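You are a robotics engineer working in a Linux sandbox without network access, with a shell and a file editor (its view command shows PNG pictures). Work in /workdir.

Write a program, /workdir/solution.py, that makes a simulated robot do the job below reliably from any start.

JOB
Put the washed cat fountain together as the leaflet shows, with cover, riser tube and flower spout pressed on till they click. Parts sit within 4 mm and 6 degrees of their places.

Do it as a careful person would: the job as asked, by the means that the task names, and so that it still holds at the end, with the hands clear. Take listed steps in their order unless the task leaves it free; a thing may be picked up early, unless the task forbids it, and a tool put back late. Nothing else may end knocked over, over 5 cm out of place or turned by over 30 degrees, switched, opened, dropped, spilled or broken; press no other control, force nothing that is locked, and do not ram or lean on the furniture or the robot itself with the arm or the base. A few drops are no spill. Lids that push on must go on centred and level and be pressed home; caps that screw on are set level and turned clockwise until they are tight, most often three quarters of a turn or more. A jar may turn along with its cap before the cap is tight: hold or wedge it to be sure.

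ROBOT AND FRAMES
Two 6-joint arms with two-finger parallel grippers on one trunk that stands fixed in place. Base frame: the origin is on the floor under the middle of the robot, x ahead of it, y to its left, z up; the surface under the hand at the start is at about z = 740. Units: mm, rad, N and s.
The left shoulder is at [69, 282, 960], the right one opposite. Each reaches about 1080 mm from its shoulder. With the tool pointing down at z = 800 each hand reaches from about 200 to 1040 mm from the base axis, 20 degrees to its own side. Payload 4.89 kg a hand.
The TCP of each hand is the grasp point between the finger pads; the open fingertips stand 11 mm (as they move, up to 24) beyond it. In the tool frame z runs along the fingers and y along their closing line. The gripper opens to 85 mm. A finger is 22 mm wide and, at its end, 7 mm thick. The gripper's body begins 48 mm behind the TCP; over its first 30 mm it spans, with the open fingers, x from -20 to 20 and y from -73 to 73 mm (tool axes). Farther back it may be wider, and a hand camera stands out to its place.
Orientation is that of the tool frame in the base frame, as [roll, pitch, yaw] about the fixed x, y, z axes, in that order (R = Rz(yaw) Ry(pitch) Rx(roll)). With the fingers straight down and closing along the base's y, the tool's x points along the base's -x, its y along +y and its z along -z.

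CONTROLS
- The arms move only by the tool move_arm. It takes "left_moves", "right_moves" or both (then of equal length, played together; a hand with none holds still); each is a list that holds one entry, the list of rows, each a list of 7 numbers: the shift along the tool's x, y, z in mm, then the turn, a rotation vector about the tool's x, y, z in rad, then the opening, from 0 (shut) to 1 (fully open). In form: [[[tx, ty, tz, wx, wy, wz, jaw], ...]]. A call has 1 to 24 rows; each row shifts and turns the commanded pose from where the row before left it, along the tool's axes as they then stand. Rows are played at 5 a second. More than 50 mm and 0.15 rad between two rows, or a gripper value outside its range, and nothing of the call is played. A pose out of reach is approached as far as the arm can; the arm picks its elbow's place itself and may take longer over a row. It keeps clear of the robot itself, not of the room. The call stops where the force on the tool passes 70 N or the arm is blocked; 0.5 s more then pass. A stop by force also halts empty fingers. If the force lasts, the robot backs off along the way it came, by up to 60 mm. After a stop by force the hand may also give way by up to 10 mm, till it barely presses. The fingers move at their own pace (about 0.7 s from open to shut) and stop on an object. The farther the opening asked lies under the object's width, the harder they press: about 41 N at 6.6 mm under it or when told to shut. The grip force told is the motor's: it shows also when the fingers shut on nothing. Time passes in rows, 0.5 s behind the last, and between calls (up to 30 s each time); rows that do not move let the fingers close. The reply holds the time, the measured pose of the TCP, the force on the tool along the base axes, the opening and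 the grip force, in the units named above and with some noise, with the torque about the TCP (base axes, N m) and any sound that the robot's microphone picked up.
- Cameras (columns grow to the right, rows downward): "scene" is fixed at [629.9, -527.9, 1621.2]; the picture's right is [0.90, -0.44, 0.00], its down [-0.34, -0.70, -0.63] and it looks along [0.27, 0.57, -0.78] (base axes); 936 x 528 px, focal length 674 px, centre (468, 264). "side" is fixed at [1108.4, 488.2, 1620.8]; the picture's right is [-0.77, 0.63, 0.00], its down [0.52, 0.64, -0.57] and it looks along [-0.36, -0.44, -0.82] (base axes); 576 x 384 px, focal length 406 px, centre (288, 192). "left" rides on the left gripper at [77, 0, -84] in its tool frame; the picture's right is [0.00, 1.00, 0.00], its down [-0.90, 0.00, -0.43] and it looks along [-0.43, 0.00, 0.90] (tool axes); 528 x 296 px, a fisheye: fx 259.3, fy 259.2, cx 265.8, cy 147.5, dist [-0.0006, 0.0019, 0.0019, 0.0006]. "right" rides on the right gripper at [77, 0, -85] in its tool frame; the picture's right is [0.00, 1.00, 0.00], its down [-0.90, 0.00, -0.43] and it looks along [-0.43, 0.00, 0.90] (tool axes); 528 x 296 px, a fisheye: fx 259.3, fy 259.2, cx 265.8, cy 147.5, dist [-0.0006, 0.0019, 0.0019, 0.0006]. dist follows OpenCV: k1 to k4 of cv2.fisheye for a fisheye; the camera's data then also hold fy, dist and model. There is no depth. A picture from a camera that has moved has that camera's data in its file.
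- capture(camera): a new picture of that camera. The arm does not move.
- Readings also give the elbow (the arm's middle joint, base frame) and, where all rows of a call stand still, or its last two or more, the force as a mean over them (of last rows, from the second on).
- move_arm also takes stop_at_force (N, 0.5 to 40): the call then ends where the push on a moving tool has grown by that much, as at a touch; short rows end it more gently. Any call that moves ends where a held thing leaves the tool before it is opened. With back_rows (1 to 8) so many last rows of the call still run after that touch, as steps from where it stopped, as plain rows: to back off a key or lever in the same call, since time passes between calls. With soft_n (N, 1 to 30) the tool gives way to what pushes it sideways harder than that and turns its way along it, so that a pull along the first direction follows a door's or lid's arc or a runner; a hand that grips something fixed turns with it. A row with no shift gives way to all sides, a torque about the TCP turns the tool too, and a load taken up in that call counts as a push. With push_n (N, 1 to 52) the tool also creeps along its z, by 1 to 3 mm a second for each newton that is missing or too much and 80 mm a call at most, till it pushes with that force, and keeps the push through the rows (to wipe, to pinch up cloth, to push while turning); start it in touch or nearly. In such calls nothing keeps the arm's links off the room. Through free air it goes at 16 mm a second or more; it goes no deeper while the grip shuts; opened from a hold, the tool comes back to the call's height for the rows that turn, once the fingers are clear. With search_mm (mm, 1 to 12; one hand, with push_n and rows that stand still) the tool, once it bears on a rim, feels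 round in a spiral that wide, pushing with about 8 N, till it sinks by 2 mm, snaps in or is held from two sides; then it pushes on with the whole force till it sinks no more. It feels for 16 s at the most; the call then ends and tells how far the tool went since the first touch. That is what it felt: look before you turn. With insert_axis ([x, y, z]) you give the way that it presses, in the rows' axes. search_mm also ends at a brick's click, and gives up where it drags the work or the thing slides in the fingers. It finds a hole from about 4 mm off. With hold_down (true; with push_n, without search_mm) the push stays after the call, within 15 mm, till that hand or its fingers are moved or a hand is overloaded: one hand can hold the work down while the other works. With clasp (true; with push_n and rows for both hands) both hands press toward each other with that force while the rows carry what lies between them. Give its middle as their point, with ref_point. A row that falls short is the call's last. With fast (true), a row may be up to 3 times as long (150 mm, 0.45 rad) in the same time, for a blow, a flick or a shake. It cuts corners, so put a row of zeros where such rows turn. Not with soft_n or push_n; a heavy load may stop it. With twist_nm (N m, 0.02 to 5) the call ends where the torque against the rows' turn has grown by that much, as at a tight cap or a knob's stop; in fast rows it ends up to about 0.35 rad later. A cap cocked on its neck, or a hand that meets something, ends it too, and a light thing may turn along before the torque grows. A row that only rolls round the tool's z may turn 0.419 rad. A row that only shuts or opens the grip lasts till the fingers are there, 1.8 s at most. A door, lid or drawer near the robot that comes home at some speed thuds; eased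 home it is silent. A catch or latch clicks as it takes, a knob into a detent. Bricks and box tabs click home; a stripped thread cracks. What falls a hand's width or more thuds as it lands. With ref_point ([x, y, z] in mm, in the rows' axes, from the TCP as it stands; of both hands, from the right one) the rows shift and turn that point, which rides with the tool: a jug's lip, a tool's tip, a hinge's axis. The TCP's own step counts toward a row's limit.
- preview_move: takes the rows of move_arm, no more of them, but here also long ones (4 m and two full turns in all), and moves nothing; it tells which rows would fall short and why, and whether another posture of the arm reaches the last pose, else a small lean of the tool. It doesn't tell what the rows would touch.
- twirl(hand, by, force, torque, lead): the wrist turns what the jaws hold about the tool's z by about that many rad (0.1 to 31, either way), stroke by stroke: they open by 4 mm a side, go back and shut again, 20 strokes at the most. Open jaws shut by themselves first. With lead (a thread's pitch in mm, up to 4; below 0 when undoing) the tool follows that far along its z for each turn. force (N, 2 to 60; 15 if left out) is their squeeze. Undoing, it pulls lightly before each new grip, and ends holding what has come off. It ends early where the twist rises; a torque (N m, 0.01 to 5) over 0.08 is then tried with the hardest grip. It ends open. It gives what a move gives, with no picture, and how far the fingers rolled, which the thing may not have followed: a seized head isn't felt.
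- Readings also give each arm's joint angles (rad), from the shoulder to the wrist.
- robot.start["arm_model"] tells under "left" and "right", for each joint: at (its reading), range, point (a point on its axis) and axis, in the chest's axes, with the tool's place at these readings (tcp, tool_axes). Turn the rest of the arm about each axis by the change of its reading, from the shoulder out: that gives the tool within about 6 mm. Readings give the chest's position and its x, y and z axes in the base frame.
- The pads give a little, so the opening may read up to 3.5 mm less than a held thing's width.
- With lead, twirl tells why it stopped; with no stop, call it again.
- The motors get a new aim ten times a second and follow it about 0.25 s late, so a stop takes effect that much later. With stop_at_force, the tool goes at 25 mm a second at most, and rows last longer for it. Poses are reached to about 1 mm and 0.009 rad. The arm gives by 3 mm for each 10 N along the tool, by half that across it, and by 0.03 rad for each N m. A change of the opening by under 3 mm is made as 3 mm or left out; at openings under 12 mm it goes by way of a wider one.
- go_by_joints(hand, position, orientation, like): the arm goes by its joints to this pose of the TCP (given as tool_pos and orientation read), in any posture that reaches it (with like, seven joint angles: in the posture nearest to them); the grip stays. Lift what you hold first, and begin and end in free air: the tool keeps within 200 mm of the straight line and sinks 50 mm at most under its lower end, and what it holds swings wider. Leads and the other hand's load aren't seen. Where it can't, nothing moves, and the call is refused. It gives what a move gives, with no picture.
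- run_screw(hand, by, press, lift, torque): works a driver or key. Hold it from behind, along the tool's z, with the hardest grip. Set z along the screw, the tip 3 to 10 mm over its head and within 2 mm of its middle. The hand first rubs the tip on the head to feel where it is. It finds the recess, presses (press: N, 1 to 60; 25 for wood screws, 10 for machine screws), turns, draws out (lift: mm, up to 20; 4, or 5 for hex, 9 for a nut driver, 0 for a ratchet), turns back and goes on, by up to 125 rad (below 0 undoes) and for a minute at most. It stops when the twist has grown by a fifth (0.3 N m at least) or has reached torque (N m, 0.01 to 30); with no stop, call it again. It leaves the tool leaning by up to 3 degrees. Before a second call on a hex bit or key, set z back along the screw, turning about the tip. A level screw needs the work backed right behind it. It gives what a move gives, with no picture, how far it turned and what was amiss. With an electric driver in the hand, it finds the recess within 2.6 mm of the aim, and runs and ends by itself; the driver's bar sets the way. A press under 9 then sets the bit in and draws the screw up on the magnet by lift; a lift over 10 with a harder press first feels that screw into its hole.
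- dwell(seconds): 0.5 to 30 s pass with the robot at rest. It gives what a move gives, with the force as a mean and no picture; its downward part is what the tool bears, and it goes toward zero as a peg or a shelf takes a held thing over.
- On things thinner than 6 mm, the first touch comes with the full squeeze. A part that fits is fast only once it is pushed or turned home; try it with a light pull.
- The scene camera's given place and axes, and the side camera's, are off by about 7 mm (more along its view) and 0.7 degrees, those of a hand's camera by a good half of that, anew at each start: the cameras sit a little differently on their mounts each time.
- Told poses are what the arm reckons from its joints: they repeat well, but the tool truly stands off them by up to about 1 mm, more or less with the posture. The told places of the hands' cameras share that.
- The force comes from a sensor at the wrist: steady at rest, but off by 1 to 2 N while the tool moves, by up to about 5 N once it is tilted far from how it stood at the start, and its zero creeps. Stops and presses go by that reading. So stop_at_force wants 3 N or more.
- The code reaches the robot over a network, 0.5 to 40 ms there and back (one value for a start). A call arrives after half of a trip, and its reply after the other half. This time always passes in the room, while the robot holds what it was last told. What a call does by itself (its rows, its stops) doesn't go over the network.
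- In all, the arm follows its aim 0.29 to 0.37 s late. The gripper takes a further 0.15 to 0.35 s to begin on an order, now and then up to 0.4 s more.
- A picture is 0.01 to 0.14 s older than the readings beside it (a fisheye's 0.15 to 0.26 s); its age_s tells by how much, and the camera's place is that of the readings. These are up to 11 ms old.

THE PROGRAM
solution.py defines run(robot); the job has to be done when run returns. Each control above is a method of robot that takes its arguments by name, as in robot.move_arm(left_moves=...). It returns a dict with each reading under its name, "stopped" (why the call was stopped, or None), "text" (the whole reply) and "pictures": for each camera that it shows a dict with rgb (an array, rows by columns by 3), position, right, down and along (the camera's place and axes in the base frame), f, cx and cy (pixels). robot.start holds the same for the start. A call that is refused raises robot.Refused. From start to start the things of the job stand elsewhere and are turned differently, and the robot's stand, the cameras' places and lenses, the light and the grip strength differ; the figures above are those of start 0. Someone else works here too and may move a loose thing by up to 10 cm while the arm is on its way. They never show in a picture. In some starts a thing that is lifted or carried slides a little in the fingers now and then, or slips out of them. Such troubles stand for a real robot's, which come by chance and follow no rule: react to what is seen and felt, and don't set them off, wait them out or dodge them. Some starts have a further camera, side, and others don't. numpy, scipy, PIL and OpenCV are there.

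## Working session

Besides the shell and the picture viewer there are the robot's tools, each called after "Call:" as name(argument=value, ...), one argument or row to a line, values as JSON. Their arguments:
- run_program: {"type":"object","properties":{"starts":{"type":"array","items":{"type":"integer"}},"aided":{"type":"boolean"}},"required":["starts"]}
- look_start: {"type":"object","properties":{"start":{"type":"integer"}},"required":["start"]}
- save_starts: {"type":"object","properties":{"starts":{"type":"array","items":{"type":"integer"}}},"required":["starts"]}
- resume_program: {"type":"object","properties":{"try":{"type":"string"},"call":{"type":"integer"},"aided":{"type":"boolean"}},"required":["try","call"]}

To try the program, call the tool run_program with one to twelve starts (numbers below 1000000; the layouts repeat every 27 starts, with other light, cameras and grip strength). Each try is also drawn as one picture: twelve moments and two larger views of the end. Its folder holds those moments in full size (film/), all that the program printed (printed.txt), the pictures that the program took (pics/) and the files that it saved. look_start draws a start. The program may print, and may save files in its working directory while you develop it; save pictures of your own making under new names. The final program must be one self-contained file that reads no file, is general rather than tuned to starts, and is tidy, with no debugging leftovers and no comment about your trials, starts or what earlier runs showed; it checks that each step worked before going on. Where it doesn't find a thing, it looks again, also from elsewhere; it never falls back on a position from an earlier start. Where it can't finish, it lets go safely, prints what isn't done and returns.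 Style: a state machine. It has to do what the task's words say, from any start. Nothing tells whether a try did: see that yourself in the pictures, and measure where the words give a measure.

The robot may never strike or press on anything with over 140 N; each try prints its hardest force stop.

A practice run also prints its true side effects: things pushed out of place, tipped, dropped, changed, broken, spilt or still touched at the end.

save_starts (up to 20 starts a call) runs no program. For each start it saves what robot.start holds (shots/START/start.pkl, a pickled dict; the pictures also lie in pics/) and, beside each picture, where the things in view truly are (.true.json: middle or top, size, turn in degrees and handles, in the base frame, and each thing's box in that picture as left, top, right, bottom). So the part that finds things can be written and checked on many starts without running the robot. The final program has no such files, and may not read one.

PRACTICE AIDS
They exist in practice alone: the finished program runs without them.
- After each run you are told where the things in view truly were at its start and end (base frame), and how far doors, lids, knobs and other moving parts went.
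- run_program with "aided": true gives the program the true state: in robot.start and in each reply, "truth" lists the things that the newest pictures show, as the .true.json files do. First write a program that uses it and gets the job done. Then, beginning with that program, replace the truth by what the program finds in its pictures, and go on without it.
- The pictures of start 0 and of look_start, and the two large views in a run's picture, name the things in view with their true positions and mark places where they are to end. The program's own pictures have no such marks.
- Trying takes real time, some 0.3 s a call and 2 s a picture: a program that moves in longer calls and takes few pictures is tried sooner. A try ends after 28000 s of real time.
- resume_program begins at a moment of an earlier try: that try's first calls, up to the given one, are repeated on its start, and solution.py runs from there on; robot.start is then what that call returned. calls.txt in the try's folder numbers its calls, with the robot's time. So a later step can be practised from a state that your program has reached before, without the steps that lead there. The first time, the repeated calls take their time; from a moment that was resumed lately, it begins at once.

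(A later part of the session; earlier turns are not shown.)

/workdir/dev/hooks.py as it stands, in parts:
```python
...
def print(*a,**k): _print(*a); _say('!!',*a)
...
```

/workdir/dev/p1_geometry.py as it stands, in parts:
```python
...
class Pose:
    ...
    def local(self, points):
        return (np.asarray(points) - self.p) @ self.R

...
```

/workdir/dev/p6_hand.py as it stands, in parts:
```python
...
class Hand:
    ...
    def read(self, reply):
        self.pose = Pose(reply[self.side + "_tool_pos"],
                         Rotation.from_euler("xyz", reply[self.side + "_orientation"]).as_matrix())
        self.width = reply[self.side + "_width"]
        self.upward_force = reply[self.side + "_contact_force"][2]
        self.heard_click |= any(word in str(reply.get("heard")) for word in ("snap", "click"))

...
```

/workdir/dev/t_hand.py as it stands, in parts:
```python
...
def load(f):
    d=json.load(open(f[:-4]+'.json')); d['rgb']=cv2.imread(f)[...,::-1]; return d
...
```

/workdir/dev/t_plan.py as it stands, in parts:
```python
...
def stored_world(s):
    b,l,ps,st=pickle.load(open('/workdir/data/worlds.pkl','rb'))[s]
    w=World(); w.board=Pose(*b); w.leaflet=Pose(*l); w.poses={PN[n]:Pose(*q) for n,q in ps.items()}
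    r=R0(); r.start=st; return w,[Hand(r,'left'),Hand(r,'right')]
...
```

```bash
cd /workdir/dev; cat p3_vision.py p3_vision_b.py; cat lib.py; cat t_plan.py; cat lg.sh; cat sub.py
```

```text
# --------------------------------------------------------------------------
# Pictures
# --------------------------------------------------------------------------

def sample(image, pixels):
    """Bilinear look-up at (..., 2) pixel positions."""
    flat = pixels.reshape(-1, 2).astype(np.float32)
    grid = np.resize(flat, (len(flat) // 1024 + 1, 1024, 2))
    values = cv2.remap(image, grid, None, cv2.INTER_LINEAR, borderMode=cv2.BORDER_REPLICATE)
    return values.reshape(-1, *image.shape[2:])[:len(flat)].reshape(pixels.shape[:-1] + image.shape[2:])


class Mount:
    """How a camera truly sits, as a shift and a turn (rad) from its told place."""

    def __init__(self):
        self.error = np.zeros(6)

    def pose(self):
        return Pose(self.error[:3], Rotation.from_rotvec(self.error[3:]).as_matrix())


class View:
    """One picture with its camera."""

    def __init__(self, picture, mount, blockers=np.zeros((0, 4)), load=None):
        self.rgb = np.asarray(picture["rgb"], np.float32)
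        self.soft = cv2.GaussianBlur(self.rgb, (0, 0), 0.7)
        self.told = Pose(picture["position"], Rotation.from_matrix(
            np.array([picture[k] for k in ("right", "down", "along")]).T).as_matrix())
        self.mount, self.blockers, self.load = mount, blockers, load
        self.focal = np.array([picture["f"], picture.get("fy", picture["f"])])
        self.centre = np.array([picture["cx"], picture["cy"]]) - 0.5
        self.fisheye = picture.get("dist") if picture.get("model") == "fisheye" else None
        self.shaded = False
        self.tones = {}

    @property
    def pose(self):
        return self.told @ self.mount.pose()

    def without_load(self):
        """The same view, for looking at the held part itself, which the hand shades."""
        view = copy.copy(self)
        view.load, view.shaded = None, True
        return view

    def coarser(self, times):
        """The same view with larger pixels."""
        view = copy.copy(self)
        view.rgb = cv2.resize(self.rgb, None, fx=1 / times, fy=1 / times, interpolation=cv2.INTER_AREA)
        view.soft, view.tones = cv2.GaussianBlur(view.rgb, (0, 0), 0.7), {}
        view.focal, view.centre = self.focal / times, (self.centre + 0.5) / times - 0.5
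        return view

    def image_of(self, c):
        """Pixels of points given in the camera's own axes."""
        if self.fisheye is None:
            return c[..., :2] / np.maximum(c[..., 2:], 1.0) * self.focal + self.centre
        r = np.maximum(np.hypot(c[..., 0], c[..., 1]), 1e-9)
        a = np.arctan2(r, c[..., 2])
        a = a * np.polyval([*self.fisheye[::-1], 1.0], a * a)
        return c[..., :2] * (a / r)[..., None] * self.focal + self.centre

    def project(self, points):
        return self.image_of(self.pose.local(points))

    def shows(self, pixels, border=3):
        height, width = self.rgb.shape[:2]
        inside = np.all((pixels > border) & (pixels < (width - 1 - border, height - 1 - border)), -1)
        if self.fisheye is not None:
            inside &= np.linalg.norm(pixels - self.centre, axis=-1) < 0.5 * width
        return inside

    def looks_down_on(self, points):
        return unit(self.pose.p - points)[..., 2] > 0.45

    def hidden(self, points, things=()):
        """Which points lie behind the robot's own body or behind one of the placed shapes."""
        eye = self.pose.p
        covered = np.zeros(len(points), bool)
        if len(self.blockers):
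            way, length = unit(points - eye), np.linalg.norm(points - eye, axis=1)
            centres, radii = self.blockers[:, :3] - eye, self.blockers[:, 3] + 1.0
            along = way @ centres.T
            covered = np.any((np.sum(centres ** 2, 1) - along ** 2 < radii ** 2)
                             & (along > 0) & (along < length[:, None]), 1)
        for shape, pose in [*things, self.load] if self.load else things:
            covered |= shape.first_hit(pose.local(eye), pose.local(points))[0] < -2.0
        return covered

    @cached_property
    def unblocked(self):
        """A picture that fades from 1 to 0 toward its border and toward the robot's own hand."""
        rows, columns = np.indices(self.rgb.shape[:2])
        mask = self.shows(np.dstack([columns, rows])).astype(np.uint8)
        for c, radius in zip(self.told.local(self.blockers[:, :3]), self.blockers[:, 3] + 4.0):
            if c[2] > radius:
                cv2.circle(mask, self.image_of(c).astype(int), int(self.focal[0] * radius / np.linalg.norm(c)), 0, -1)
        return np.minimum(cv2.distanceTransform(mask, cv2.DIST_L2, 3) / 25, 1) ** 2

    def tone(self, colour):
        """A picture that is high where a thing of that colour is, and varies little with the light."""
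        if colour not in self.tones:
            r, g, b = cv2.split(np.log(self.soft + 12.0))
            self.tones[colour] = {
                "blue": lambda: b - r, "green": lambda: g - (r + b) / 2, "yellow": lambda: g - b,
                "pink": lambda: 1.5 * ((r + b) / 2 - g), "orange": lambda: r - (g + b) / 2,
                "white": lambda: 2 * np.min([r, g, b], 0) - np.max([r, g, b], 0),
                "grey": lambda: np.min([r, g, b], 0) - np.max([r, g, b], 0),
                "lit": lambda: np.max([r, g, b], 0), "black": lambda: -np.max([r, g, b], 0),
            }[colour]()
        return self.tones[colour]


class Outline:
    """Points on those edges of a placed shape that a view should show."""

    def __init__(self, shape, pose, view, things=(), pixels_apart=3.0):
        eye = pose.local(view.pose.p)
        pixel = np.linalg.norm(eye - shape.middle) / view.focal[0]
        spacing = max(pixels_apart * pixel, shape.radius / 25)
        points, ways = map(np.vstack, zip(*(e for s in shape.solids for e in s.edges(eye, spacing))))
        across = np.cross(ways, unit(points - eye))
        aside = max(0.8, 0.8 * pixel) * unit(across)
        rays = np.vstack([points, points - aside, points + aside])
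        travel, solid = shape.first_hit(eye, rays)
        colours = np.array([s.colour for s in shape.solids] + ["nothing"])[solid]
        dark = np.flatnonzero(colours == "dark")
        if len(dark):
            hits, up = rays[dark] + (travel[dark, None] - 0.6) * unit(rays[dark] - eye), 0.5 * pose.R[2]
            colours[dark] = np.where(shape.distance(hits + up) - shape.distance(hits - up) > 0.55, "lit", "black")
        (own, before, beyond), (_, inner, outer) = travel.reshape(3, -1), colours.reshape(3, -1)
        flip = beyond < before
        inner, outer = np.where(flip, outer, inner), np.where(flip, inner, outer)
        ways[flip] *= -1
        placed = pose.apply(points)
        keep = (own > -2.0) & (inner != "nothing") & (np.linalg.norm(across, axis=1) > 0.3)
        self.total = max(1, int(keep.sum()))
        keep &= view.shows(view.project(placed))
        keep[keep] = ~view.hidden(placed[keep], things)
        self.view, self.points, self.ways = view, points[keep], ways[keep]
        self.colour, self.contrasts = inner[keep], (inner != outer)[keep]
        self.either_way = ((inner == "lit") & (outer != "black") | (inner == "white") & view.shaded)[keep]

    def in_picture(self, pose):
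        """The points' pixels and outward normals."""
        pixels = self.view.project(pose.apply(self.points))
        way = unit(self.view.project(pose.apply(self.points + 0.1 * self.ways)) - pixels)
        return pixels, way[:, ::-1] * (1, -1)

    def tone_drop(self, pixels, normals):
        """How much each point's own colour falls off outward, at (points, k, 2) pixels."""
        drop = np.zeros(pixels.shape[:-1])
        for colour in set(self.colour):
            rows = self.colour == colour
            tone, out = self.view.tone(colour), 1.5 * normals[rows, None]
            drop[rows] = sample(tone, pixels[rows] - out) - sample(tone, pixels[rows] + out)
        return drop

    def rate(self, slope, pixels, normals):
        """How well (0 to 1) edges of a given slope at (points, k, 2) pixels suit the points."""
        gate = np.clip(self.tone_drop(pixels, normals) / 0.15, 0, 1)
        gate[self.either_way] = np.maximum(gate[self.either_way], 0.7)
        return np.clip((slope - 0.02) / 0.08, 0, 1) * np.where(self.contrasts[:, None], gate, 0.5)

    def strength(self, pixels, normals):
        """How well the picture's slopes at (points, k, 2) pixels suit the points."""
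        inner, outer = (sample(self.view.soft, pixels + side * normals[:, None]) for side in (-1, 1))
        slope = np.linalg.norm(outer - inner, axis=2) / ((inner + outer).mean(2) + 50.0)
        return self.rate(slope, pixels, normals)

    def seek(self, pose, reach):
        """Edges in the picture along each normal: pixels, normals, offsets and strengths (0 to 1)."""
        pixels, normals = self.in_picture(pose)
        steps = np.arange(-reach - 1.5, reach + 1.6, 0.5)
        probes = pixels[:, None] + steps[:, None] * normals[:, None]
        colours = sum(sample(self.view.rgb, probes + k * normals[:, None, ::-1] * (1, -1)) for k in (-1, 0, 1)) / 3
        slope = np.linalg.norm(colours[:, 4:] + colours[:, 3:-1] - colours[:, 1:-3] - colours[:, :-4], axis=2)
        slope /= 3.5 * (colours.mean((1, 2))[:, None] + 25.0)
        low, mid, high = slope[:, :-2], slope[:, 1:-1], slope[:, 2:]
        peak = (mid >= low) & (mid > high)
        offsets = steps[3:-3] + 0.25 * (high - low) / np.where(peak, 2 * mid - low - high, np.inf)
        return pixels, normals, offsets, peak * self.rate(mid, probes[:, 3:-3], normals)

    def hits(self, pose):
        """How well (0 to 1) each piece of the outline shows; edges that fall together count once."""
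        pixels, normals, offsets, strength = (a[self.contrasts] for a in self.seek(pose, 2))
        pieces = np.unique(np.rint(np.c_[pixels / 2, normals]).astype(int), axis=0, return_inverse=True)[1].ravel()
        hits = np.max(strength * np.clip(2.0 - np.abs(offsets) / 0.8, 0, 1), 1)
        return np.bincount(pieces, hits) / np.bincount(pieces)


@dataclass
class Match:
    """A shape fitted to pictures."""
    pose: Pose = None
    score: float = 0.0          # the share of its outline in view that was found
    seen: float = 0.0           # the share of its outline that is in view
    evidence: float = -np.inf   # found less missed outline, for choosing between poses of one shape

    def proves(self, part, strictness=1.0):
        return self.score > strictness * part.likely and self.seen > 0.4


def fit(shape, guess, views, spread, axes=np.eye(3), things=(), mount=None, reaches=(5, 3, 2)):
    """Move a shape till its edges lie on those in the views.

    spread: how far the guess may be off along and about the axes (mm and degrees).
    mount: a camera mount to be found along with the pose.
    """
    sigma = np.r_[spread[:3], np.radians(spread[3:]), [4.0] * 3, [0.008] * 3]
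    state = np.r_[np.zeros(6), mount.error if mount else np.zeros(6)]
    spin = np.r_[0, 0, 0, guess.axis @ axes, np.zeros(6)] * shape.round
    prior = np.diag(sigma ** -2.0) + 1e7 * np.outer(spin, spin)
    free = 12 if mount else 6
    pivot = guess.apply(shape.middle)

    def placed():
        R = Rotation.from_rotvec(axes @ state[3:6]).as_matrix()
        return Pose(pivot + axes @ state[:3] + R @ (guess.p - pivot), R @ guess.R)

    for reach in reaches:
        outlines = [Outline(shape, placed(), view, things) for view in views]
        found = [(o, *o.seek(placed(), reach)) for o in outlines if len(o.points) > 5]
        for width in np.linspace(0.6 * reach, 0.3 * reach, 4):
            pose = placed()
            normal, rhs = prior.copy(), -prior @ state
            for outline, pixels, normals, offsets, strength in found:
                camera, points = outline.view.pose, pose.apply(outline.points)
                c = camera.local(points)
                now = outline.view.image_of(c)
                misses = offsets - np.sum((now - pixels) * normals, 1)[:, None]
                weights = strength * np.exp(-0.5 * (misses / width) ** 2)
                total = weights.sum(1)
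                miss = np.sum(weights * misses, 1) / (total + 1e-9)
                slope = np.stack([np.sum((outline.view.image_of(c + 0.1 * e) - now) * normals, 1) / 0.1
                                  for e in (X, Y, Z)], 1)
                world = slope @ camera.R.T
                J = np.c_[world @ axes, np.cross(points - pose.apply(shape.middle), world) @ axes,
                          -slope, -np.cross(c, slope)]
                weight = np.minimum(total, 1.0) * np.where(outline.contrasts, 1.0, 0.2)
                normal += J.T @ (J * weight[:, None])
                rhs += J.T @ (weight * miss)
            state[:free] += np.linalg.solve(normal[:free, :free], rhs[:free])
            if mount:
                mount.error = state[6:].copy()

    pose, scores, evidence = placed(), [], 0.0
    for outline, *_ in found:
        hits = outline.hits(pose)
        scores.append(hits.sum() / max(len(hits), 8))
        evidence += np.sum(hits - 0.4)
    seen = np.mean([len(o.points) / o.total for o in outlines])
    return Match(pose, float(np.mean(scores)) if scores else 0.0, float(seen), float(evidence))


def search(shape, guesses, views, shifts, things=()):
    """Try each guessed pose at each shift; gives (score, pose) per guess, best first."""
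    results = []
    for guess in guesses:
        scores, weights = np.zeros(len(shifts)), 1e-6
        for view in views:
            outline = Outline(shape, guess, view, things)
            if outline.contrasts.sum() < 6:
                continue
            pixels = view.project(guess.apply(outline.points)[:, None] + shifts)
            weight = len(pixels) / outline.total
            scores += weight * np.mean(outline.strength(pixels, outline.in_picture(guess)[1]) * view.shows(pixels), 0)
            weights += weight
        results.append((scores.max() / weights, guess.shifted(shifts[scores.argmax()])))
    return sorted(results, key=lambda result: -result[0])


def square_of_shifts(reach, step, first=X, second=Y):
    steps = np.arange(-round(reach / step), round(reach / step) + 1) * step
    return (steps[:, None, None] * first + steps[:, None] * second).reshape(-1, 3)


class Chart:
    """The table top as seen from above, merged from several views."""

    def __init__(self, views, low, high, cell):
        self.views, self.cell = views, cell
        self.xy = np.stack(np.meshgrid(*(np.arange(a, b, cell) for a, b in zip(low, high)), indexing="ij"), -1)

    def tone(self, colour, z):
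        """A colour's tone at a height, or at one for each cell; near views count most."""
        points = np.dstack([self.xy, np.broadcast_to(z, self.xy.shape[:2])])
        total, weights = 0.0, 1e-9
        for view in self.views:
            c = view.pose.local(points)
            pixels = view.image_of(c)
            weight = sample(view.unblocked, pixels) * (300.0 ** 2 / np.sum(c * c, -1)) ** 3
            weight *= view.shows(pixels) & view.looks_down_on(points)
            total, weights = total + weight * sample(view.tone(colour), pixels), weights + weight
        seen = weights > 1e-4
        tone = total / weights
        return np.where(seen, tone, np.median(tone[seen]) if seen.any() else 0.0).astype(np.float32)

    def footprint(self, points):
        """The cells under and right beside the hull of some points."""
        cells = np.rint((points[:, 1::-1] - self.xy[0, 0, ::-1]) / self.cell).astype(np.int32)
        mask = cv2.fillConvexPoly(np.zeros(self.xy.shape[:2], np.uint8), cv2.convexHull(cells), 1)
        return cv2.dilate(mask, np.ones((3, 3), np.uint8)) > 0

    def spots(self, colour, z, size, count, chance):
        """The places where a patch of about that size stands out most in a colour, weighted by a chance."""
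        span = int(1.4 * size / self.cell) | 1
        tone = self.tone(colour, z)
        tone = cv2.morphologyEx(np.maximum(tone, np.percentile(tone[chance > 0], 70)), cv2.MORPH_TOPHAT,
                                cv2.getStructuringElement(cv2.MORPH_ELLIPSE, (span, span)))
        tone = cv2.GaussianBlur(tone * chance, (0, 0), 0.25 * size / self.cell)
        for _ in range(count):
            best = np.unravel_index(tone.argmax(), tone.shape)
            yield self.xy[best]
            tone[np.linalg.norm(self.xy - self.xy[best], axis=-1) < 0.6 * size] = -1

    def panel(self, shape, floor):
        """The pose at which a large flat rectangle on the floor shows best."""
        corner = shape.hull.max(0)
        tone = self.tone(shape.solids[0].colour, floor + corner[2])
        offsets = square_of_shifts(1.2 * shape.radius, self.cell)
        inland = np.minimum(self.xy - self.xy[0, 0], self.xy[-1, -1] - self.xy).min(-1) > 0.7 * shape.radius
        best = (-np.inf, None)
        for yaw in range(0, 180, 2):
            outside = np.max(np.abs(offsets @ turn(Z, yaw))[:, :2] - corner[:2], 1)
            kernel = (-np.sign(outside) * (np.abs(outside) < 40)).reshape(math.isqrt(len(offsets)), -1)
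            response = cv2.filter2D(tone - tone.mean(), -1, kernel, borderType=cv2.BORDER_REPLICATE) * inland
            if response.max() > best[0]:
                xy = self.xy[np.unravel_index(response.argmax(), response.shape)]
                best = (response.max(), Pose((*xy, floor), turn(Z, yaw)))
        return best[1]
import pickle, sys, glob, json, time, os
if os.path.exists('/workdir/v/m.png'): os.remove('/workdir/v/m.png')
for f in sorted(glob.glob('/workdir/dev/p[0-9]*.py')): exec(compile(open(f).read(),f,'exec'))
np.set_printoptions(precision=2,suppress=True,linewidth=160)
def overlay(view,shape,pose,half=None,sc=4,things=(),size=360,draw=True):
    c=view.project(pose.apply(shape.middle)); 
    if half is None: half=1.15*shape.radius*view.focal[0]/np.linalg.norm(view.pose.p-pose.apply(shape.middle))
    sc=size/2/half
    M=np.array([[sc,0,size/2-sc*c[0]],[0,sc,size/2-sc*c[1]]])
    im=cv2.warpAffine((255*(view.rgb/255)**0.75).astype(np.uint8),M,(size,size),flags=cv2.INTER_CUBIC)[...,::-1].copy()
    if draw:
        o=Outline(shape,pose,view,things)
        if len(o.points):
            px,n=o.in_picture(pose)
            for p,ct in zip(px*sc+M[:,2],o.contrasts): cv2.circle(im,tuple(int(round(v*8)) for v in p),8,(0,0,255) if ct else (255,255,0),-1,cv2.LINE_AA,3)
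    return im
def grid(ims,cols,out='/workdir/v/m.png'):
    h=max(i.shape[0] for i in ims); w=max(i.shape[1] for i in ims)
    M=np.zeros((-(-len(ims)//cols)*h,cols*w,3),np.uint8)
    for k,i in enumerate(ims): M[k//cols*h:k//cols*h+i.shape[0],k%cols*w:k%cols*w+i.shape[1]]=i
    cv2.imwrite(out,M)
SH={'fountain basin':BASIN,'fountain pump':PUMP,'pump impeller':IMPELLER,'impeller cover':COVER,'riser tube':TUBE,'drinking dish':DISH,'carbon filter ring':RING,'flower spout':FLOWER}; TN={v:k for k,v in SH.items()}
def hand_spheres(w): return np.vstack([finger_spheres(w),PALM_SPHERES])
def load_survey(s,fixed=False):
    st,log,T=pickle.load(open(f'/workdir/data/survey{s}.pkl','rb'))
    M={c:Mount() for c in ('left','right','scene','side')}
    vs=[View(p,M[c],carried(hand_spheres(85),np.array([o[c+'_tool_pos']]),Rotation.from_euler('xyz',o[c+'_orientation']).as_matrix()[None])[0]) if c in('left','right') else View(p,M[c]) for c,p,o in log if fixed or c in('left','right')]
    return vs,T,M
def load_run(folder):
    d=pickle.load(open(f'/workdir/runs/{folder}/dbg.pkl','rb')); M={s:Mount() for s in d['mounts']}
    for s in M: M[s].error=d['mounts'][s]
    vs=[]
    for n,v in enumerate(d['views']):
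        p,R=v['told']
        pic=dict(rgb=v['rgb'],position=p,right=R[:,0],down=R[:,1],along=R[:,2],f=v['focal'][0],fy=v['focal'][1],cx=v['centre'][0]+.5,cy=v['centre'][1]+.5,dist=v['fisheye'],model='fisheye')
        ld=v['load'] and (PN[v['load'][0]].shape,Pose(*v['load'][1:]))
        w=View(pic,M[v['side']],v['blockers'],ld); w.n=n; w.truth=v['truth']; w.state=v['state']; w.tool=Pose(*v['tool']); w.width=v['width']; w.loadname=v['load'] and v['load'][0]; vs.append(w)
    return vs,d
PN={p.name:p for p in SH.values()}
def load_near(name):
    out=[]
    for r,rgb,(p,R),f,c,dist,bl,Q,size in pickle.load(open('/workdir/data/near.pkl','rb'))[name]:
        v=View(dict(rgb=rgb,position=p,right=R[:,0],down=R[:,1],along=R[:,2],f=f[0],fy=f[1],cx=c[0]+.5,cy=c[1]+.5,dist=dist,model='fisheye'),Mount(),bl); v.size=size; v.run=r; out.append((v,Pose(*Q)))
    return out
def world_at(d,n):
    "the world as it was when view n was first examined"
    e=next(e for e in d['log'] if n in e[4][-1:])
    w=World(); w.board=Pose(*d['board']); w.leaflet=Pose(*d['leaflet']); w.poses={PN[k]:Pose(*q) for k,q in e[8].items()}; return w
def fmt(part,m,t):
    if m.pose is None: return 'none'
    h=m.pose.apply(part.shape.hull); return '%.2f ev %.0f tilt %.0f/%s err %s'%(m.score,m.evidence,m.pose.tilt,t['tilt'],m.pose.apply(part.shape.middle)-t['centre'])
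exec(open('/workdir/dev/lib.py').read())
class R0: pass
def truth_world(s):
    st,log,T=pickle.load(open(f'/workdir/data/survey{s}.pkl','rb'))
    w=World(); b=T['drying board']; w.board=Pose([*b['centre'][:2],740],turn(Z,b['yaw']))
    t=T.get('cat fountain leaflet'); 
    w.leaflet=Pose(np.array(t['centre'])+turn(Z,t['yaw'])@[0,-20,0],turn(Z,t['yaw'])@turn(X,60)) if t else w.board@resting(LEAFLET,turn(X,60),(0,262),0)
    vs,_,M=load_survey(s)
    for part in PLAINEST_FIRST:
        t=T[TN[part]]; c=np.array(t['centre'])
        if t['tilt']>20:
            for cc in ('left','right'):
                for it in range(2): fit(BOARD,w.board,[v for v in vs if v.mount is M[cc]],[.1,.1,.1,.01,.01,.3],mount=M[cc],reaches=(8,4,3))
            w.poses[part]=resting(part.shape,examine(part,c[:2],6,vs,w).pose.R,c[:2],float(w.floor(c[:2],part)))
        else: w.poses[part]=Pose([*c[:2],749.6 if t['foot_top_z'][0]>745 else 740],turn(Z,t['yaw']))
    r=R0(); r.start=st
    return w,[Hand(r,'left'),Hand(r,'right')]
def stored_world(s):
    b,l,ps,st=pickle.load(open('/workdir/data/worlds.pkl','rb'))[s]
    w=World(); w.board=Pose(*b); w.leaflet=Pose(*l); w.poses={PN[n]:Pose(*q) for n,q in ps.items()}
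    r=R0(); r.start=st; return w,[Hand(r,'left'),Hand(r,'right')]
def describe(w,part,pl):
    st,_=grasp_stances(w.poses[part],pl.grasp); return '%s p%.0f d%.0f r%.0f c%.1f'%(pl.hand.side[0],st[4],pl.grasp[4],pl.grasp[5],pl.cost)
def chainplan(w,part,hands,quiet=False):
    out=[]
    for k in range(4):
        pl=plan_fitting(part,hands,w)
        if pl: return '.' if quiet and not k and pl.cost<3 and not pl.grasp[5] else part.name[:3]+' '+' > '.join(out+['fit '+describe(w,part,pl)])
        pl=plan_regrasp(part,hands,w)
        if not pl: break
        out.append(describe(w,part,pl)+' to %.0f'%pl.goal.tilt); w.poses[part]=pl.goal
    return part.name[:3]+' '+' > '.join(out+['NONE'])
if __name__=='__main__' and sys.argv[0].endswith('t_plan.py'):
  for s in map(int,sys.argv[1:]):
    w,hands=stored_world(s); out=[]; t0=time.time()
    for part in LEAFLET_ORDER:
        out.append(chainplan(w,part,hands,True)); w.poses[part]=w.seat(part); w.mount(part)
    print(s,' | '.join(out),'t%.0f'%(time.time()-t0),flush=True)
#!/bin/bash
# lg.sh run_start 'from regex' n [width] : log lines without plain moves
sed -n "/$2/,\$p" /workdir/runs/$1/log.txt | grep -v '^      move t=[0-9.]* [0-9]* {} .*\[\]$' | head -$3 | cut -c1-${4:-170}
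def sub(p,a,b):
    p='/workdir/dev/'+p; s=open(p).read(); assert s.count(a)==1,(p,a,s.count(a)); open(p,'w').write(s.replace(a,b))
def between(p,a,b,new):
    "replace from marker a up to (not including) marker b; b=None: to the end"
    p='/workdir/dev/'+p; s=open(p).read(); assert s.count(a)==1,(p,a,s.count(a)); i=s.index(a); j=len(s) if b is None else s.index(b,i+1)
    open(p,'w').write(s[:i]+new+s[j:])
```

```bash
cd /workdir/dev; grep -n -B3 -A3 'held up' ../runs/025_start25/log.txt | cut -c1-330 | head -60; ls ../runs/025_start25 ../runs/025_start25/film; ls ../shots | head -40
```

```text
157-SET_ASIDE [impeller] t=270 real 557 left [873.5 358.3 857.1 138.2  17.9]
158-    in hand True shift [-0.5  0.5 -0.1] turn [ 0.   0.7 -0.2] ERR [-0.7  0.4  0.9] tilt 86 dyaw -1 NOMINAL [-0.1  0.5  0.5] 
159-      move t=273.8 17 {} p [787.2 392.2 847.3] F [-1.6 -1.2  0.5] w 16.8 ['the left forearm leant on something, up to 52 N', 'stops so far: 1', 'stopped in row 16 (left hand): the arm was blocked (forearm on something outside); the commanded pose is now the measured one']
160:!! set_aside: the left arm was held up on its way
161-RECOVER [impeller] t=274 real 564 left [787.2 392.2 847.3 138.7 -57.5]
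162-      move t=275.4 5 {} p [787.2 393.  920. ] F [-1.8 -1.8  0.6] w 16.8 ['the left forearm leant on something, up to 11 N', 'stops so far: 1']
163-FIND [impeller] t=275 real 566 left [787.2 393.  920.  138.8 -57.3]
164-SET_ASIDE [impeller] t=275 real 566 left [787.2 393.  920.  138.8 -57.3]
165-    in hand True shift [ 0.1 -0.1  0.4] turn [ 0.1 -0.3 -0. ] ERR [ 1.2 -1.  -1.2] tilt 11 dyaw -1 NOMINAL [ 0.8 -0.7 -1.1] 
166-      move t=277.6 5 {} p [782.4 384.4 889.2] F [-1.4 -1.2  0. ] w 16.8 ['the left forearm leant on something, up to 94 N', 'hardest press of base, trunk or arm so far: 45 N', 'stops so far: 2', 'stopped in row 4 (left hand): the arm was blocked (forearm on something outside); the commanded pose is now the measured one']
167:!! set_aside: the left arm was held up on its way
168-RECOVER [impeller] t=278 real 573 left [782.4 384.4 889.2 139.1 -62.9]
169-      move t=279.1 4 {} p [782.8 384.1 920.7] F [-1.2 -1.4  0.7] w 16.8 ['hardest press of base, trunk or arm so far: 45 N', 'stops so far: 2']
170-FIND [impeller] t=279 real 575 left [782.8 384.1 920.7 139.1 -62.8]
171-SET_ASIDE [impeller] t=279 real 575 left [782.8 384.1 920.7 139.1 -62.8]
172-    in hand True shift [-0.5 -0.1 -0.2] turn [ 0.  -0.1  0.2] ERR [ 0.4 -0.2 -1.4] tilt 5 dyaw -1 NOMINAL [ 0.6 -0.4 -1.1] 
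173-      move t=280.4 5 {} p [779.5 387.9 890.5] F [-2.  -2.4 -0.4] w 16.8 ['the left forearm leant on something, up to 29 N', 'hardest press of base, trunk or arm so far: 45 N', 'stops so far: 3', 'stopped in row 3 (left hand): the arm was blocked (forearm on something outside); the commanded pose is now the measured one']
174:!! set_aside: the left arm was held up on its way
175-RECOVER [impeller] t=280 real 579 left [779.5 387.9 890.5 139.  -64.7]
176-      move t=281.9 4 {} p [779.8 389.4 920.1] F [-2.  -1.6  0.2] w 16.8 ['the left forearm leant on something, up to 18 N', 'hardest press of base, trunk or arm so far: 45 N', 'stops so far: 3']
177-FIND [impeller] t=282 real 581 left [779.8 389.4 920.1 139.  -64.7]
../runs/025_start25:
calls.txt
dbg.pkl
film
film.png
log.txt
pics
printed.txt
solution.py

../runs/025_start25/film:
00_0s.png
01_22s.png
02_49s.png
03_99s.png
04_130s.png
05_180s.png
06_237s.png
07_301s.png
08_377s.png
09_467s.png
10_582s.png
11_686s.png
0
1
10
11
12
13
14
15
16
17
18
19
2
20
21
22
23
24
25
26
3
4
5
6
7
8
9
```

```bash
cd /workdir; python - <<'E'
import json,glob
for s in range(27):
    seen={}
    for f in glob.glob(f'shots/{s}/**/*.true.json',recursive=True):
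        d=json.load(open(f))
        L=d if isinstance(d,list) else d.get('things',d)
        for t in L:
            seen[t['name']]=t
    b=seen.get('drying board')
    fount={'fountain basin','fountain pump','pump impeller','impeller cover','riser tube','drinking dish','carbon filter ring','flower spout','drying board','cat fountain leaflet'}
    print(s,'board',b['centre'][:2],b['yaw'],[(n,t['centre'],t.get('size'),t.get('yaw')) for n,t in seen.items() if n not in fount])
E
```

```text
Traceback (most recent call last):
  File "<stdin>", line 11, in <module>
TypeError: 'NoneType' object is not subscriptable
```

View /workdir/runs/025_start25/film/07_301s.png

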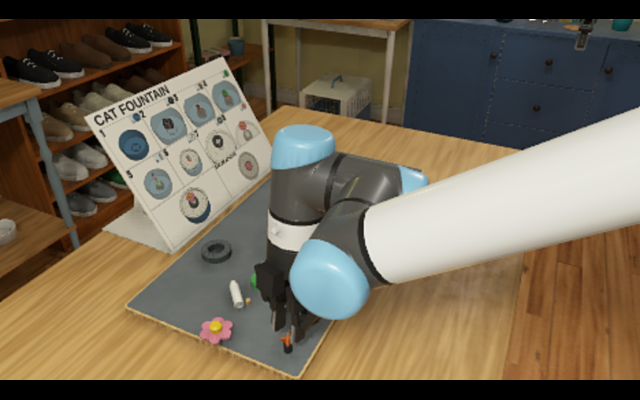

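```bash
cd /workdir; ls shots/3 shots/3/* | head -30; find . -name '*.true.json' | head -5; python - <<'E'
import pickle
st,log,T=pickle.load(open('data/survey25.pkl','rb'))
print(T.keys())
E
```

```text
shots/3/start.pkl

shots/3:
pics
start.pkl

shots/3/pics:
000_left.json
000_left.png
000_left.true.json
000_right.json
000_right.png
000_right.true.json
000_scene.json
000_scene.png
000_scene.true.json
000_side.json
000_side.png
000_side.true.json
./shots/3/pics/000_side.true.json
./shots/3/pics/000_scene.true.json
./shots/3/pics/000_right.true.json
./shots/3/pics/000_left.true.json
./shots/23/pics/000_side.true.json
dict_keys(['fountain basin', 'fountain pump', 'pump impeller', 'drinking dish', 'carbon filter ring', 'impeller cover', 'riser tube', 'flower spout', 'tea towel', 'drying board'])
```

```bash
cd /workdir; python - <<'E'
import json,glob,pickle
fount={'fountain basin','fountain pump','pump impeller','impeller cover','riser tube','drinking dish','carbon filter ring','flower spout','drying board','cat fountain leaflet'}
for s in range(27):
    st,log,T=pickle.load(open(f'data/survey{s}.pkl','rb'))
    seen=dict(T)
    for f in glob.glob(f'shots/{s}/pics/*.true.json'):
        d=json.load(open(f))
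        L=d if isinstance(d,list) else d.get('things',d)
        for t in L:
            seen[t['name']]=t
    b=seen.get('drying board')
    print(s,'board',b['centre'][:2],b['yaw'],[(n,t['centre'],t.get('size'),t.get('yaw')) for n,t in seen.items() if n not in fount])
E
grep -rl 'ironing' runs/*/printed.txt runs/*/calls.txt shots looks 2>/dev/null | head; ls
```

```text
0 board [861.0, 51.0] -85.0 [('tea towel', [350.0, 794.0, 882.0], None, None)]
1 board [859.0, -4.0] -88.0 [('tea towel', [386.0, 765.0, 882.0], None, None)]
2 board [855.0, -56.0] -92.0 [('tea towel', [437.0, 744.0, 882.0], None, None), ('ironing board', [337.0, 746.0, 439.0], [1251.0, 380.0, 881.0], -2.0)]
3 board [829.0, -16.0] -86.0 [('tea towel', [344.0, 757.0, 882.0], None, None)]
4 board [832.0, -109.0] -96.0 [('tea towel', [470.0, 717.0, 882.0], None, None), ('ironing board', [370.0, 726.0, 439.0], [1251.0, 380.0, 881.0], -6.0)]
5 board [864.0, -26.0] -89.0 [('tea towel', [395.0, 744.0, 882.0], None, None), ('ironing board', [295.0, 740.0, 439.0], [1251.0, 380.0, 881.0], 1.0)]
6 board [871.0, 32.0] -85.0 [('tea towel', [351.0, 769.0, 882.0], None, None)]
7 board [868.0, -8.0] -88.0 [('tea towel', [387.0, 755.0, 882.0], None, None), ('ironing board', [287.0, 749.0, 439.0], [1251.0, 380.0, 881.0], 2.0)]
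8 board [839.0, 5.0] -89.0 [('tea towel', [372.0, 777.0, 882.0], None, None)]
9 board [907.0, 62.0] -87.0 [('tea towel', [416.0, 819.0, 882.0], None, None)]
10 board [842.0, -61.0] -96.0 [('tea towel', [470.0, 760.0, 882.0], None, None), ('ironing board', [370.0, 768.0, 439.0], [1251.0, 380.0, 881.0], -6.0)]
11 board [849.0, 22.0] -86.0 [('tea towel', [349.0, 773.0, 882.0], None, None)]
12 board [850.0, -55.0] -93.0 [('tea towel', [445.0, 751.0, 882.0], None, None), ('ironing board', [345.0, 755.0, 439.0], [1251.0, 380.0, 881.0], -3.0)]
13 board [845.0, -68.0] -92.0 [('tea towel', [418.0, 726.0, 882.0], None, None), ('ironing board', [318.0, 727.0, 439.0], [1251.0, 380.0, 881.0], -2.0)]
14 board [847.0, -62.0] -91.0 [('tea towel', [413.0, 729.0, 882.0], None, None), ('ironing board', [313.0, 730.0, 439.0], [1251.0, 380.0, 881.0], -1.0)]
15 board [858.0, 9.0] -86.0 [('tea towel', [356.0, 759.0, 882.0], None, None)]
16 board [817.0, -87.0] -95.0 [('tea towel', [432.0, 728.0, 882.0], None, None), ('ironing board', [332.0, 732.0, 439.0], [1251.0, 380.0, 881.0], -4.0)]
17 board [857.0, 44.0] -88.0 [('tea towel', [374.0, 806.0, 882.0], None, None)]
18 board [864.0, 17.0] -86.0 [('tea towel', [357.0, 763.0, 882.0], None, None)]
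19 board [836.0, -50.0] -92.0 [('tea towel', [418.0, 749.0, 882.0], None, None), ('ironing board', [318.0, 752.0, 439.0], [1251.0, 380.0, 881.0], -2.0)]
20 board [822.0, 161.0] -83.0 []
21 board [839.0, 83.0] -85.0 []
22 board [811.0, -6.0] 93.0 []
23 board [885.0, 137.0] -85.0 []
24 board [829.0, 27.0] -86.0 [('tea towel', [351.0, 782.0, 882.0], None, None)]
25 board [930.0, 81.0] -88.0 [('tea towel', [457.0, 849.0, 882.0], None, None)]
26 board [844.0, 81.0] -87.0 [('tea towel', [341.0, 796.0, 882.0], None, None)]
data
dev
pics
runs
shots
solution.py
start0
v
```

View /workdir/shots/25/pics/000_scene.png

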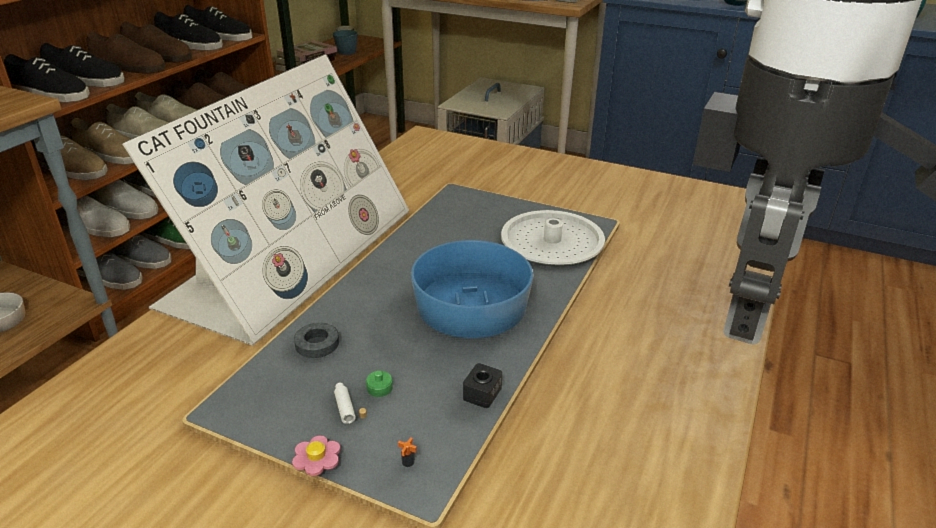

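```bash
cd /workdir/dev; cat > /tmp/a.py <<'E'
exec(open('/workdir/dev/t_plan.py').read().split("if __name__")[0])
for s in range(27):
    st,log,T=pickle.load(open(f'/workdir/data/survey{s}.pkl','rb'))
    w,hands=stored_world(s)
    if 'tea towel' in T:
        print(s, w.board.local(T['tea towel']['centre']), 'yaw %.1f'%w.board.yaw, 'shoulder', w.board.local(hands[0].linkage.shoulder), 'leaflet', w.board.local(w.leaflet.p))
    else: print(s,'none','yaw %.1f'%w.board.yaw, 'shoulder', w.board.local(hands[0].linkage.shoulder), 'leaflet', w.board.local(w.leaflet.p))
L=hands[0].linkage; print(vars(L)); print(vars(hands[1].linkage))
E
python /tmp/a.py
```

```text
0 [-784.71 -444.3   142.  ] yaw -85.0 shoulder [-437.39 -765.59  220.  ] leaflet [ 19.68 262.36 133.  ]
1 [-785.04 -445.87  142.  ] yaw -88.0 shoulder [-451.63 -783.72  220.  ] leaflet [  1.67 257.11 133.  ]
2 [-784.92 -445.66  142.  ] yaw -92.0 shoulder [-447.97 -810.93  220.  ] leaflet [  1.33 257.22 133.  ]
3 [-804.95 -429.9   142.  ] yaw -86.0 shoulder [-488.67 -736.51  220.  ] leaflet [-11.46 265.47 133.  ]
4 [-783.64 -446.36  142.  ] yaw -96.0 shoulder [-445.51 -823.08  220.  ] leaflet [-25.71 262.86 133.  ]
5 [-778.07 -455.49  142.  ] yaw -89.0 shoulder [-459.97 -796.19  220.  ] leaflet [ -1.15 258.06 133.  ]
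6 [-779.52 -453.79  142.  ] yaw -85.0 shoulder [-457.31 -774.09  220.  ] leaflet [ -0.85 257.13 133.  ]
7 [-779.32 -454.08  142.  ] yaw -88.0 shoulder [-455.93 -792.47  220.2 ] leaflet [ -2.29 258.25 133.  ]
8 [-780.03 -453.46  142.  ] yaw -89.0 shoulder [-428.53 -771.44  220.1 ] leaflet [ -1.15 258.06 133.  ]
9 [-781.66 -450.71  142.  ] yaw -87.0 shoulder [-401.74 -827.21  220.  ] leaflet [ -0.48 257.41 133.  ]
10 [-777.62 -455.78  142.  ] yaw -96.0 shoulder [-396.52 -827.98  219.9 ] leaflet [ 95.03 265.46 133.  ]
11 [-784.05 -446.39  142.  ] yaw -86.0 shoulder [-452.17 -759.31  220.  ] leaflet [  1.37 257.58 133.  ]
12 [-783.7  -446.63  142.  ] yaw -93.0 shoulder [-432.91 -813.67  219.9 ] leaflet [  0.43 258.4  133.  ]
13 [-778.61 -454.45  142.  ] yaw -92.0 shoulder [-460.3  -801.75  219.8 ] leaflet [ -0.67 257.15 133.  ]
14 [-783.31 -447.74  142.  ] yaw -91.0 shoulder [-468.29 -795.29  220.  ] leaflet [-24.85 257.61 133.  ]
15 [-783.19 -448.46  142.  ] yaw -86.0 shoulder [-465.46 -767.4   219.9 ] leaflet [  0.37 257.65 133.  ]
16 [-778.34 -454.57  142.  ] yaw -95.0 shoulder [-439.09 -798.31  219.9 ] leaflet [-15.23 272.76 133.  ]
17 [-778.39 -456.11  142.  ] yaw -88.0 shoulder [-403.68 -783.29  220.  ] leaflet [-12.21 260.6  133.  ]
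18 [-779.55 -453.73  142.  ] yaw -86.0 shoulder [-458.21 -774.02  219.8 ] leaflet [ -1.63 257.79 133.  ]
19 [-783.93 -445.63  142.  ] yaw -92.0 shoulder [-442.74 -791.73  219.8 ] leaflet [  1.29 258.21 133.  ]
20 none yaw -83.0 shoulder [-349.85 -724.87  219.9 ] leaflet [  1.87 257.84 133.  ]
21 none yaw -85.0 shoulder [-403.62 -746.76  220.  ] leaflet [  1.23 257.95 133.  ]
22 none yaw 93.0 shoulder [464.83 727.77 219.9 ] leaflet [  1.57 258.3  133.  ]
23 none yaw -85.0 shoulder [-353.62 -797.11  220.  ] leaflet [ 26.79 270.8  133.  ]
24 [-786.5  -424.17  142.  ] yaw -86.0 shoulder [-445.48 -739.63  220.1 ] leaflet [  9.77 268.   133.  ]
25 [-784.04 -445.91  142.  ] yaw -88.0 shoulder [-368.96 -857.75  219.8 ] leaflet [ -0.   262.43 132.5 ]
26 [-740.35 -464.89  142.  ] yaw -87.0 shoulder [-379.46 -764.99  220.  ] leaflet [ 11.09 273.87 133.  ]
{'shoulder': array([ 60.2, 419.9, 960. ]), 'upper': np.float64(424.99075217953015), 'fore': np.float64(391.99931388311245), 'upper_offset': np.float64(-137.98996), 'wrist_offset': np.float64(-134.0156), 'wrist': np.float64(100.05679999999994), 'tool': np.float64(242.00057999999996), 'roll_limit': 175.00021824019274}
{'shoulder': array([  60.2, -420.1,  960. ]), 'upper': np.float64(424.9921932019443), 'fore': np.float64(391.98952435863856), 'upper_offset': np.float64(137.97972), 'wrist_offset': np.float64(134.01136), 'wrist': np.float64(99.96385999999997), 'tool': np.float64(242.04053), 'roll_limit': 175.00021824019274}
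```

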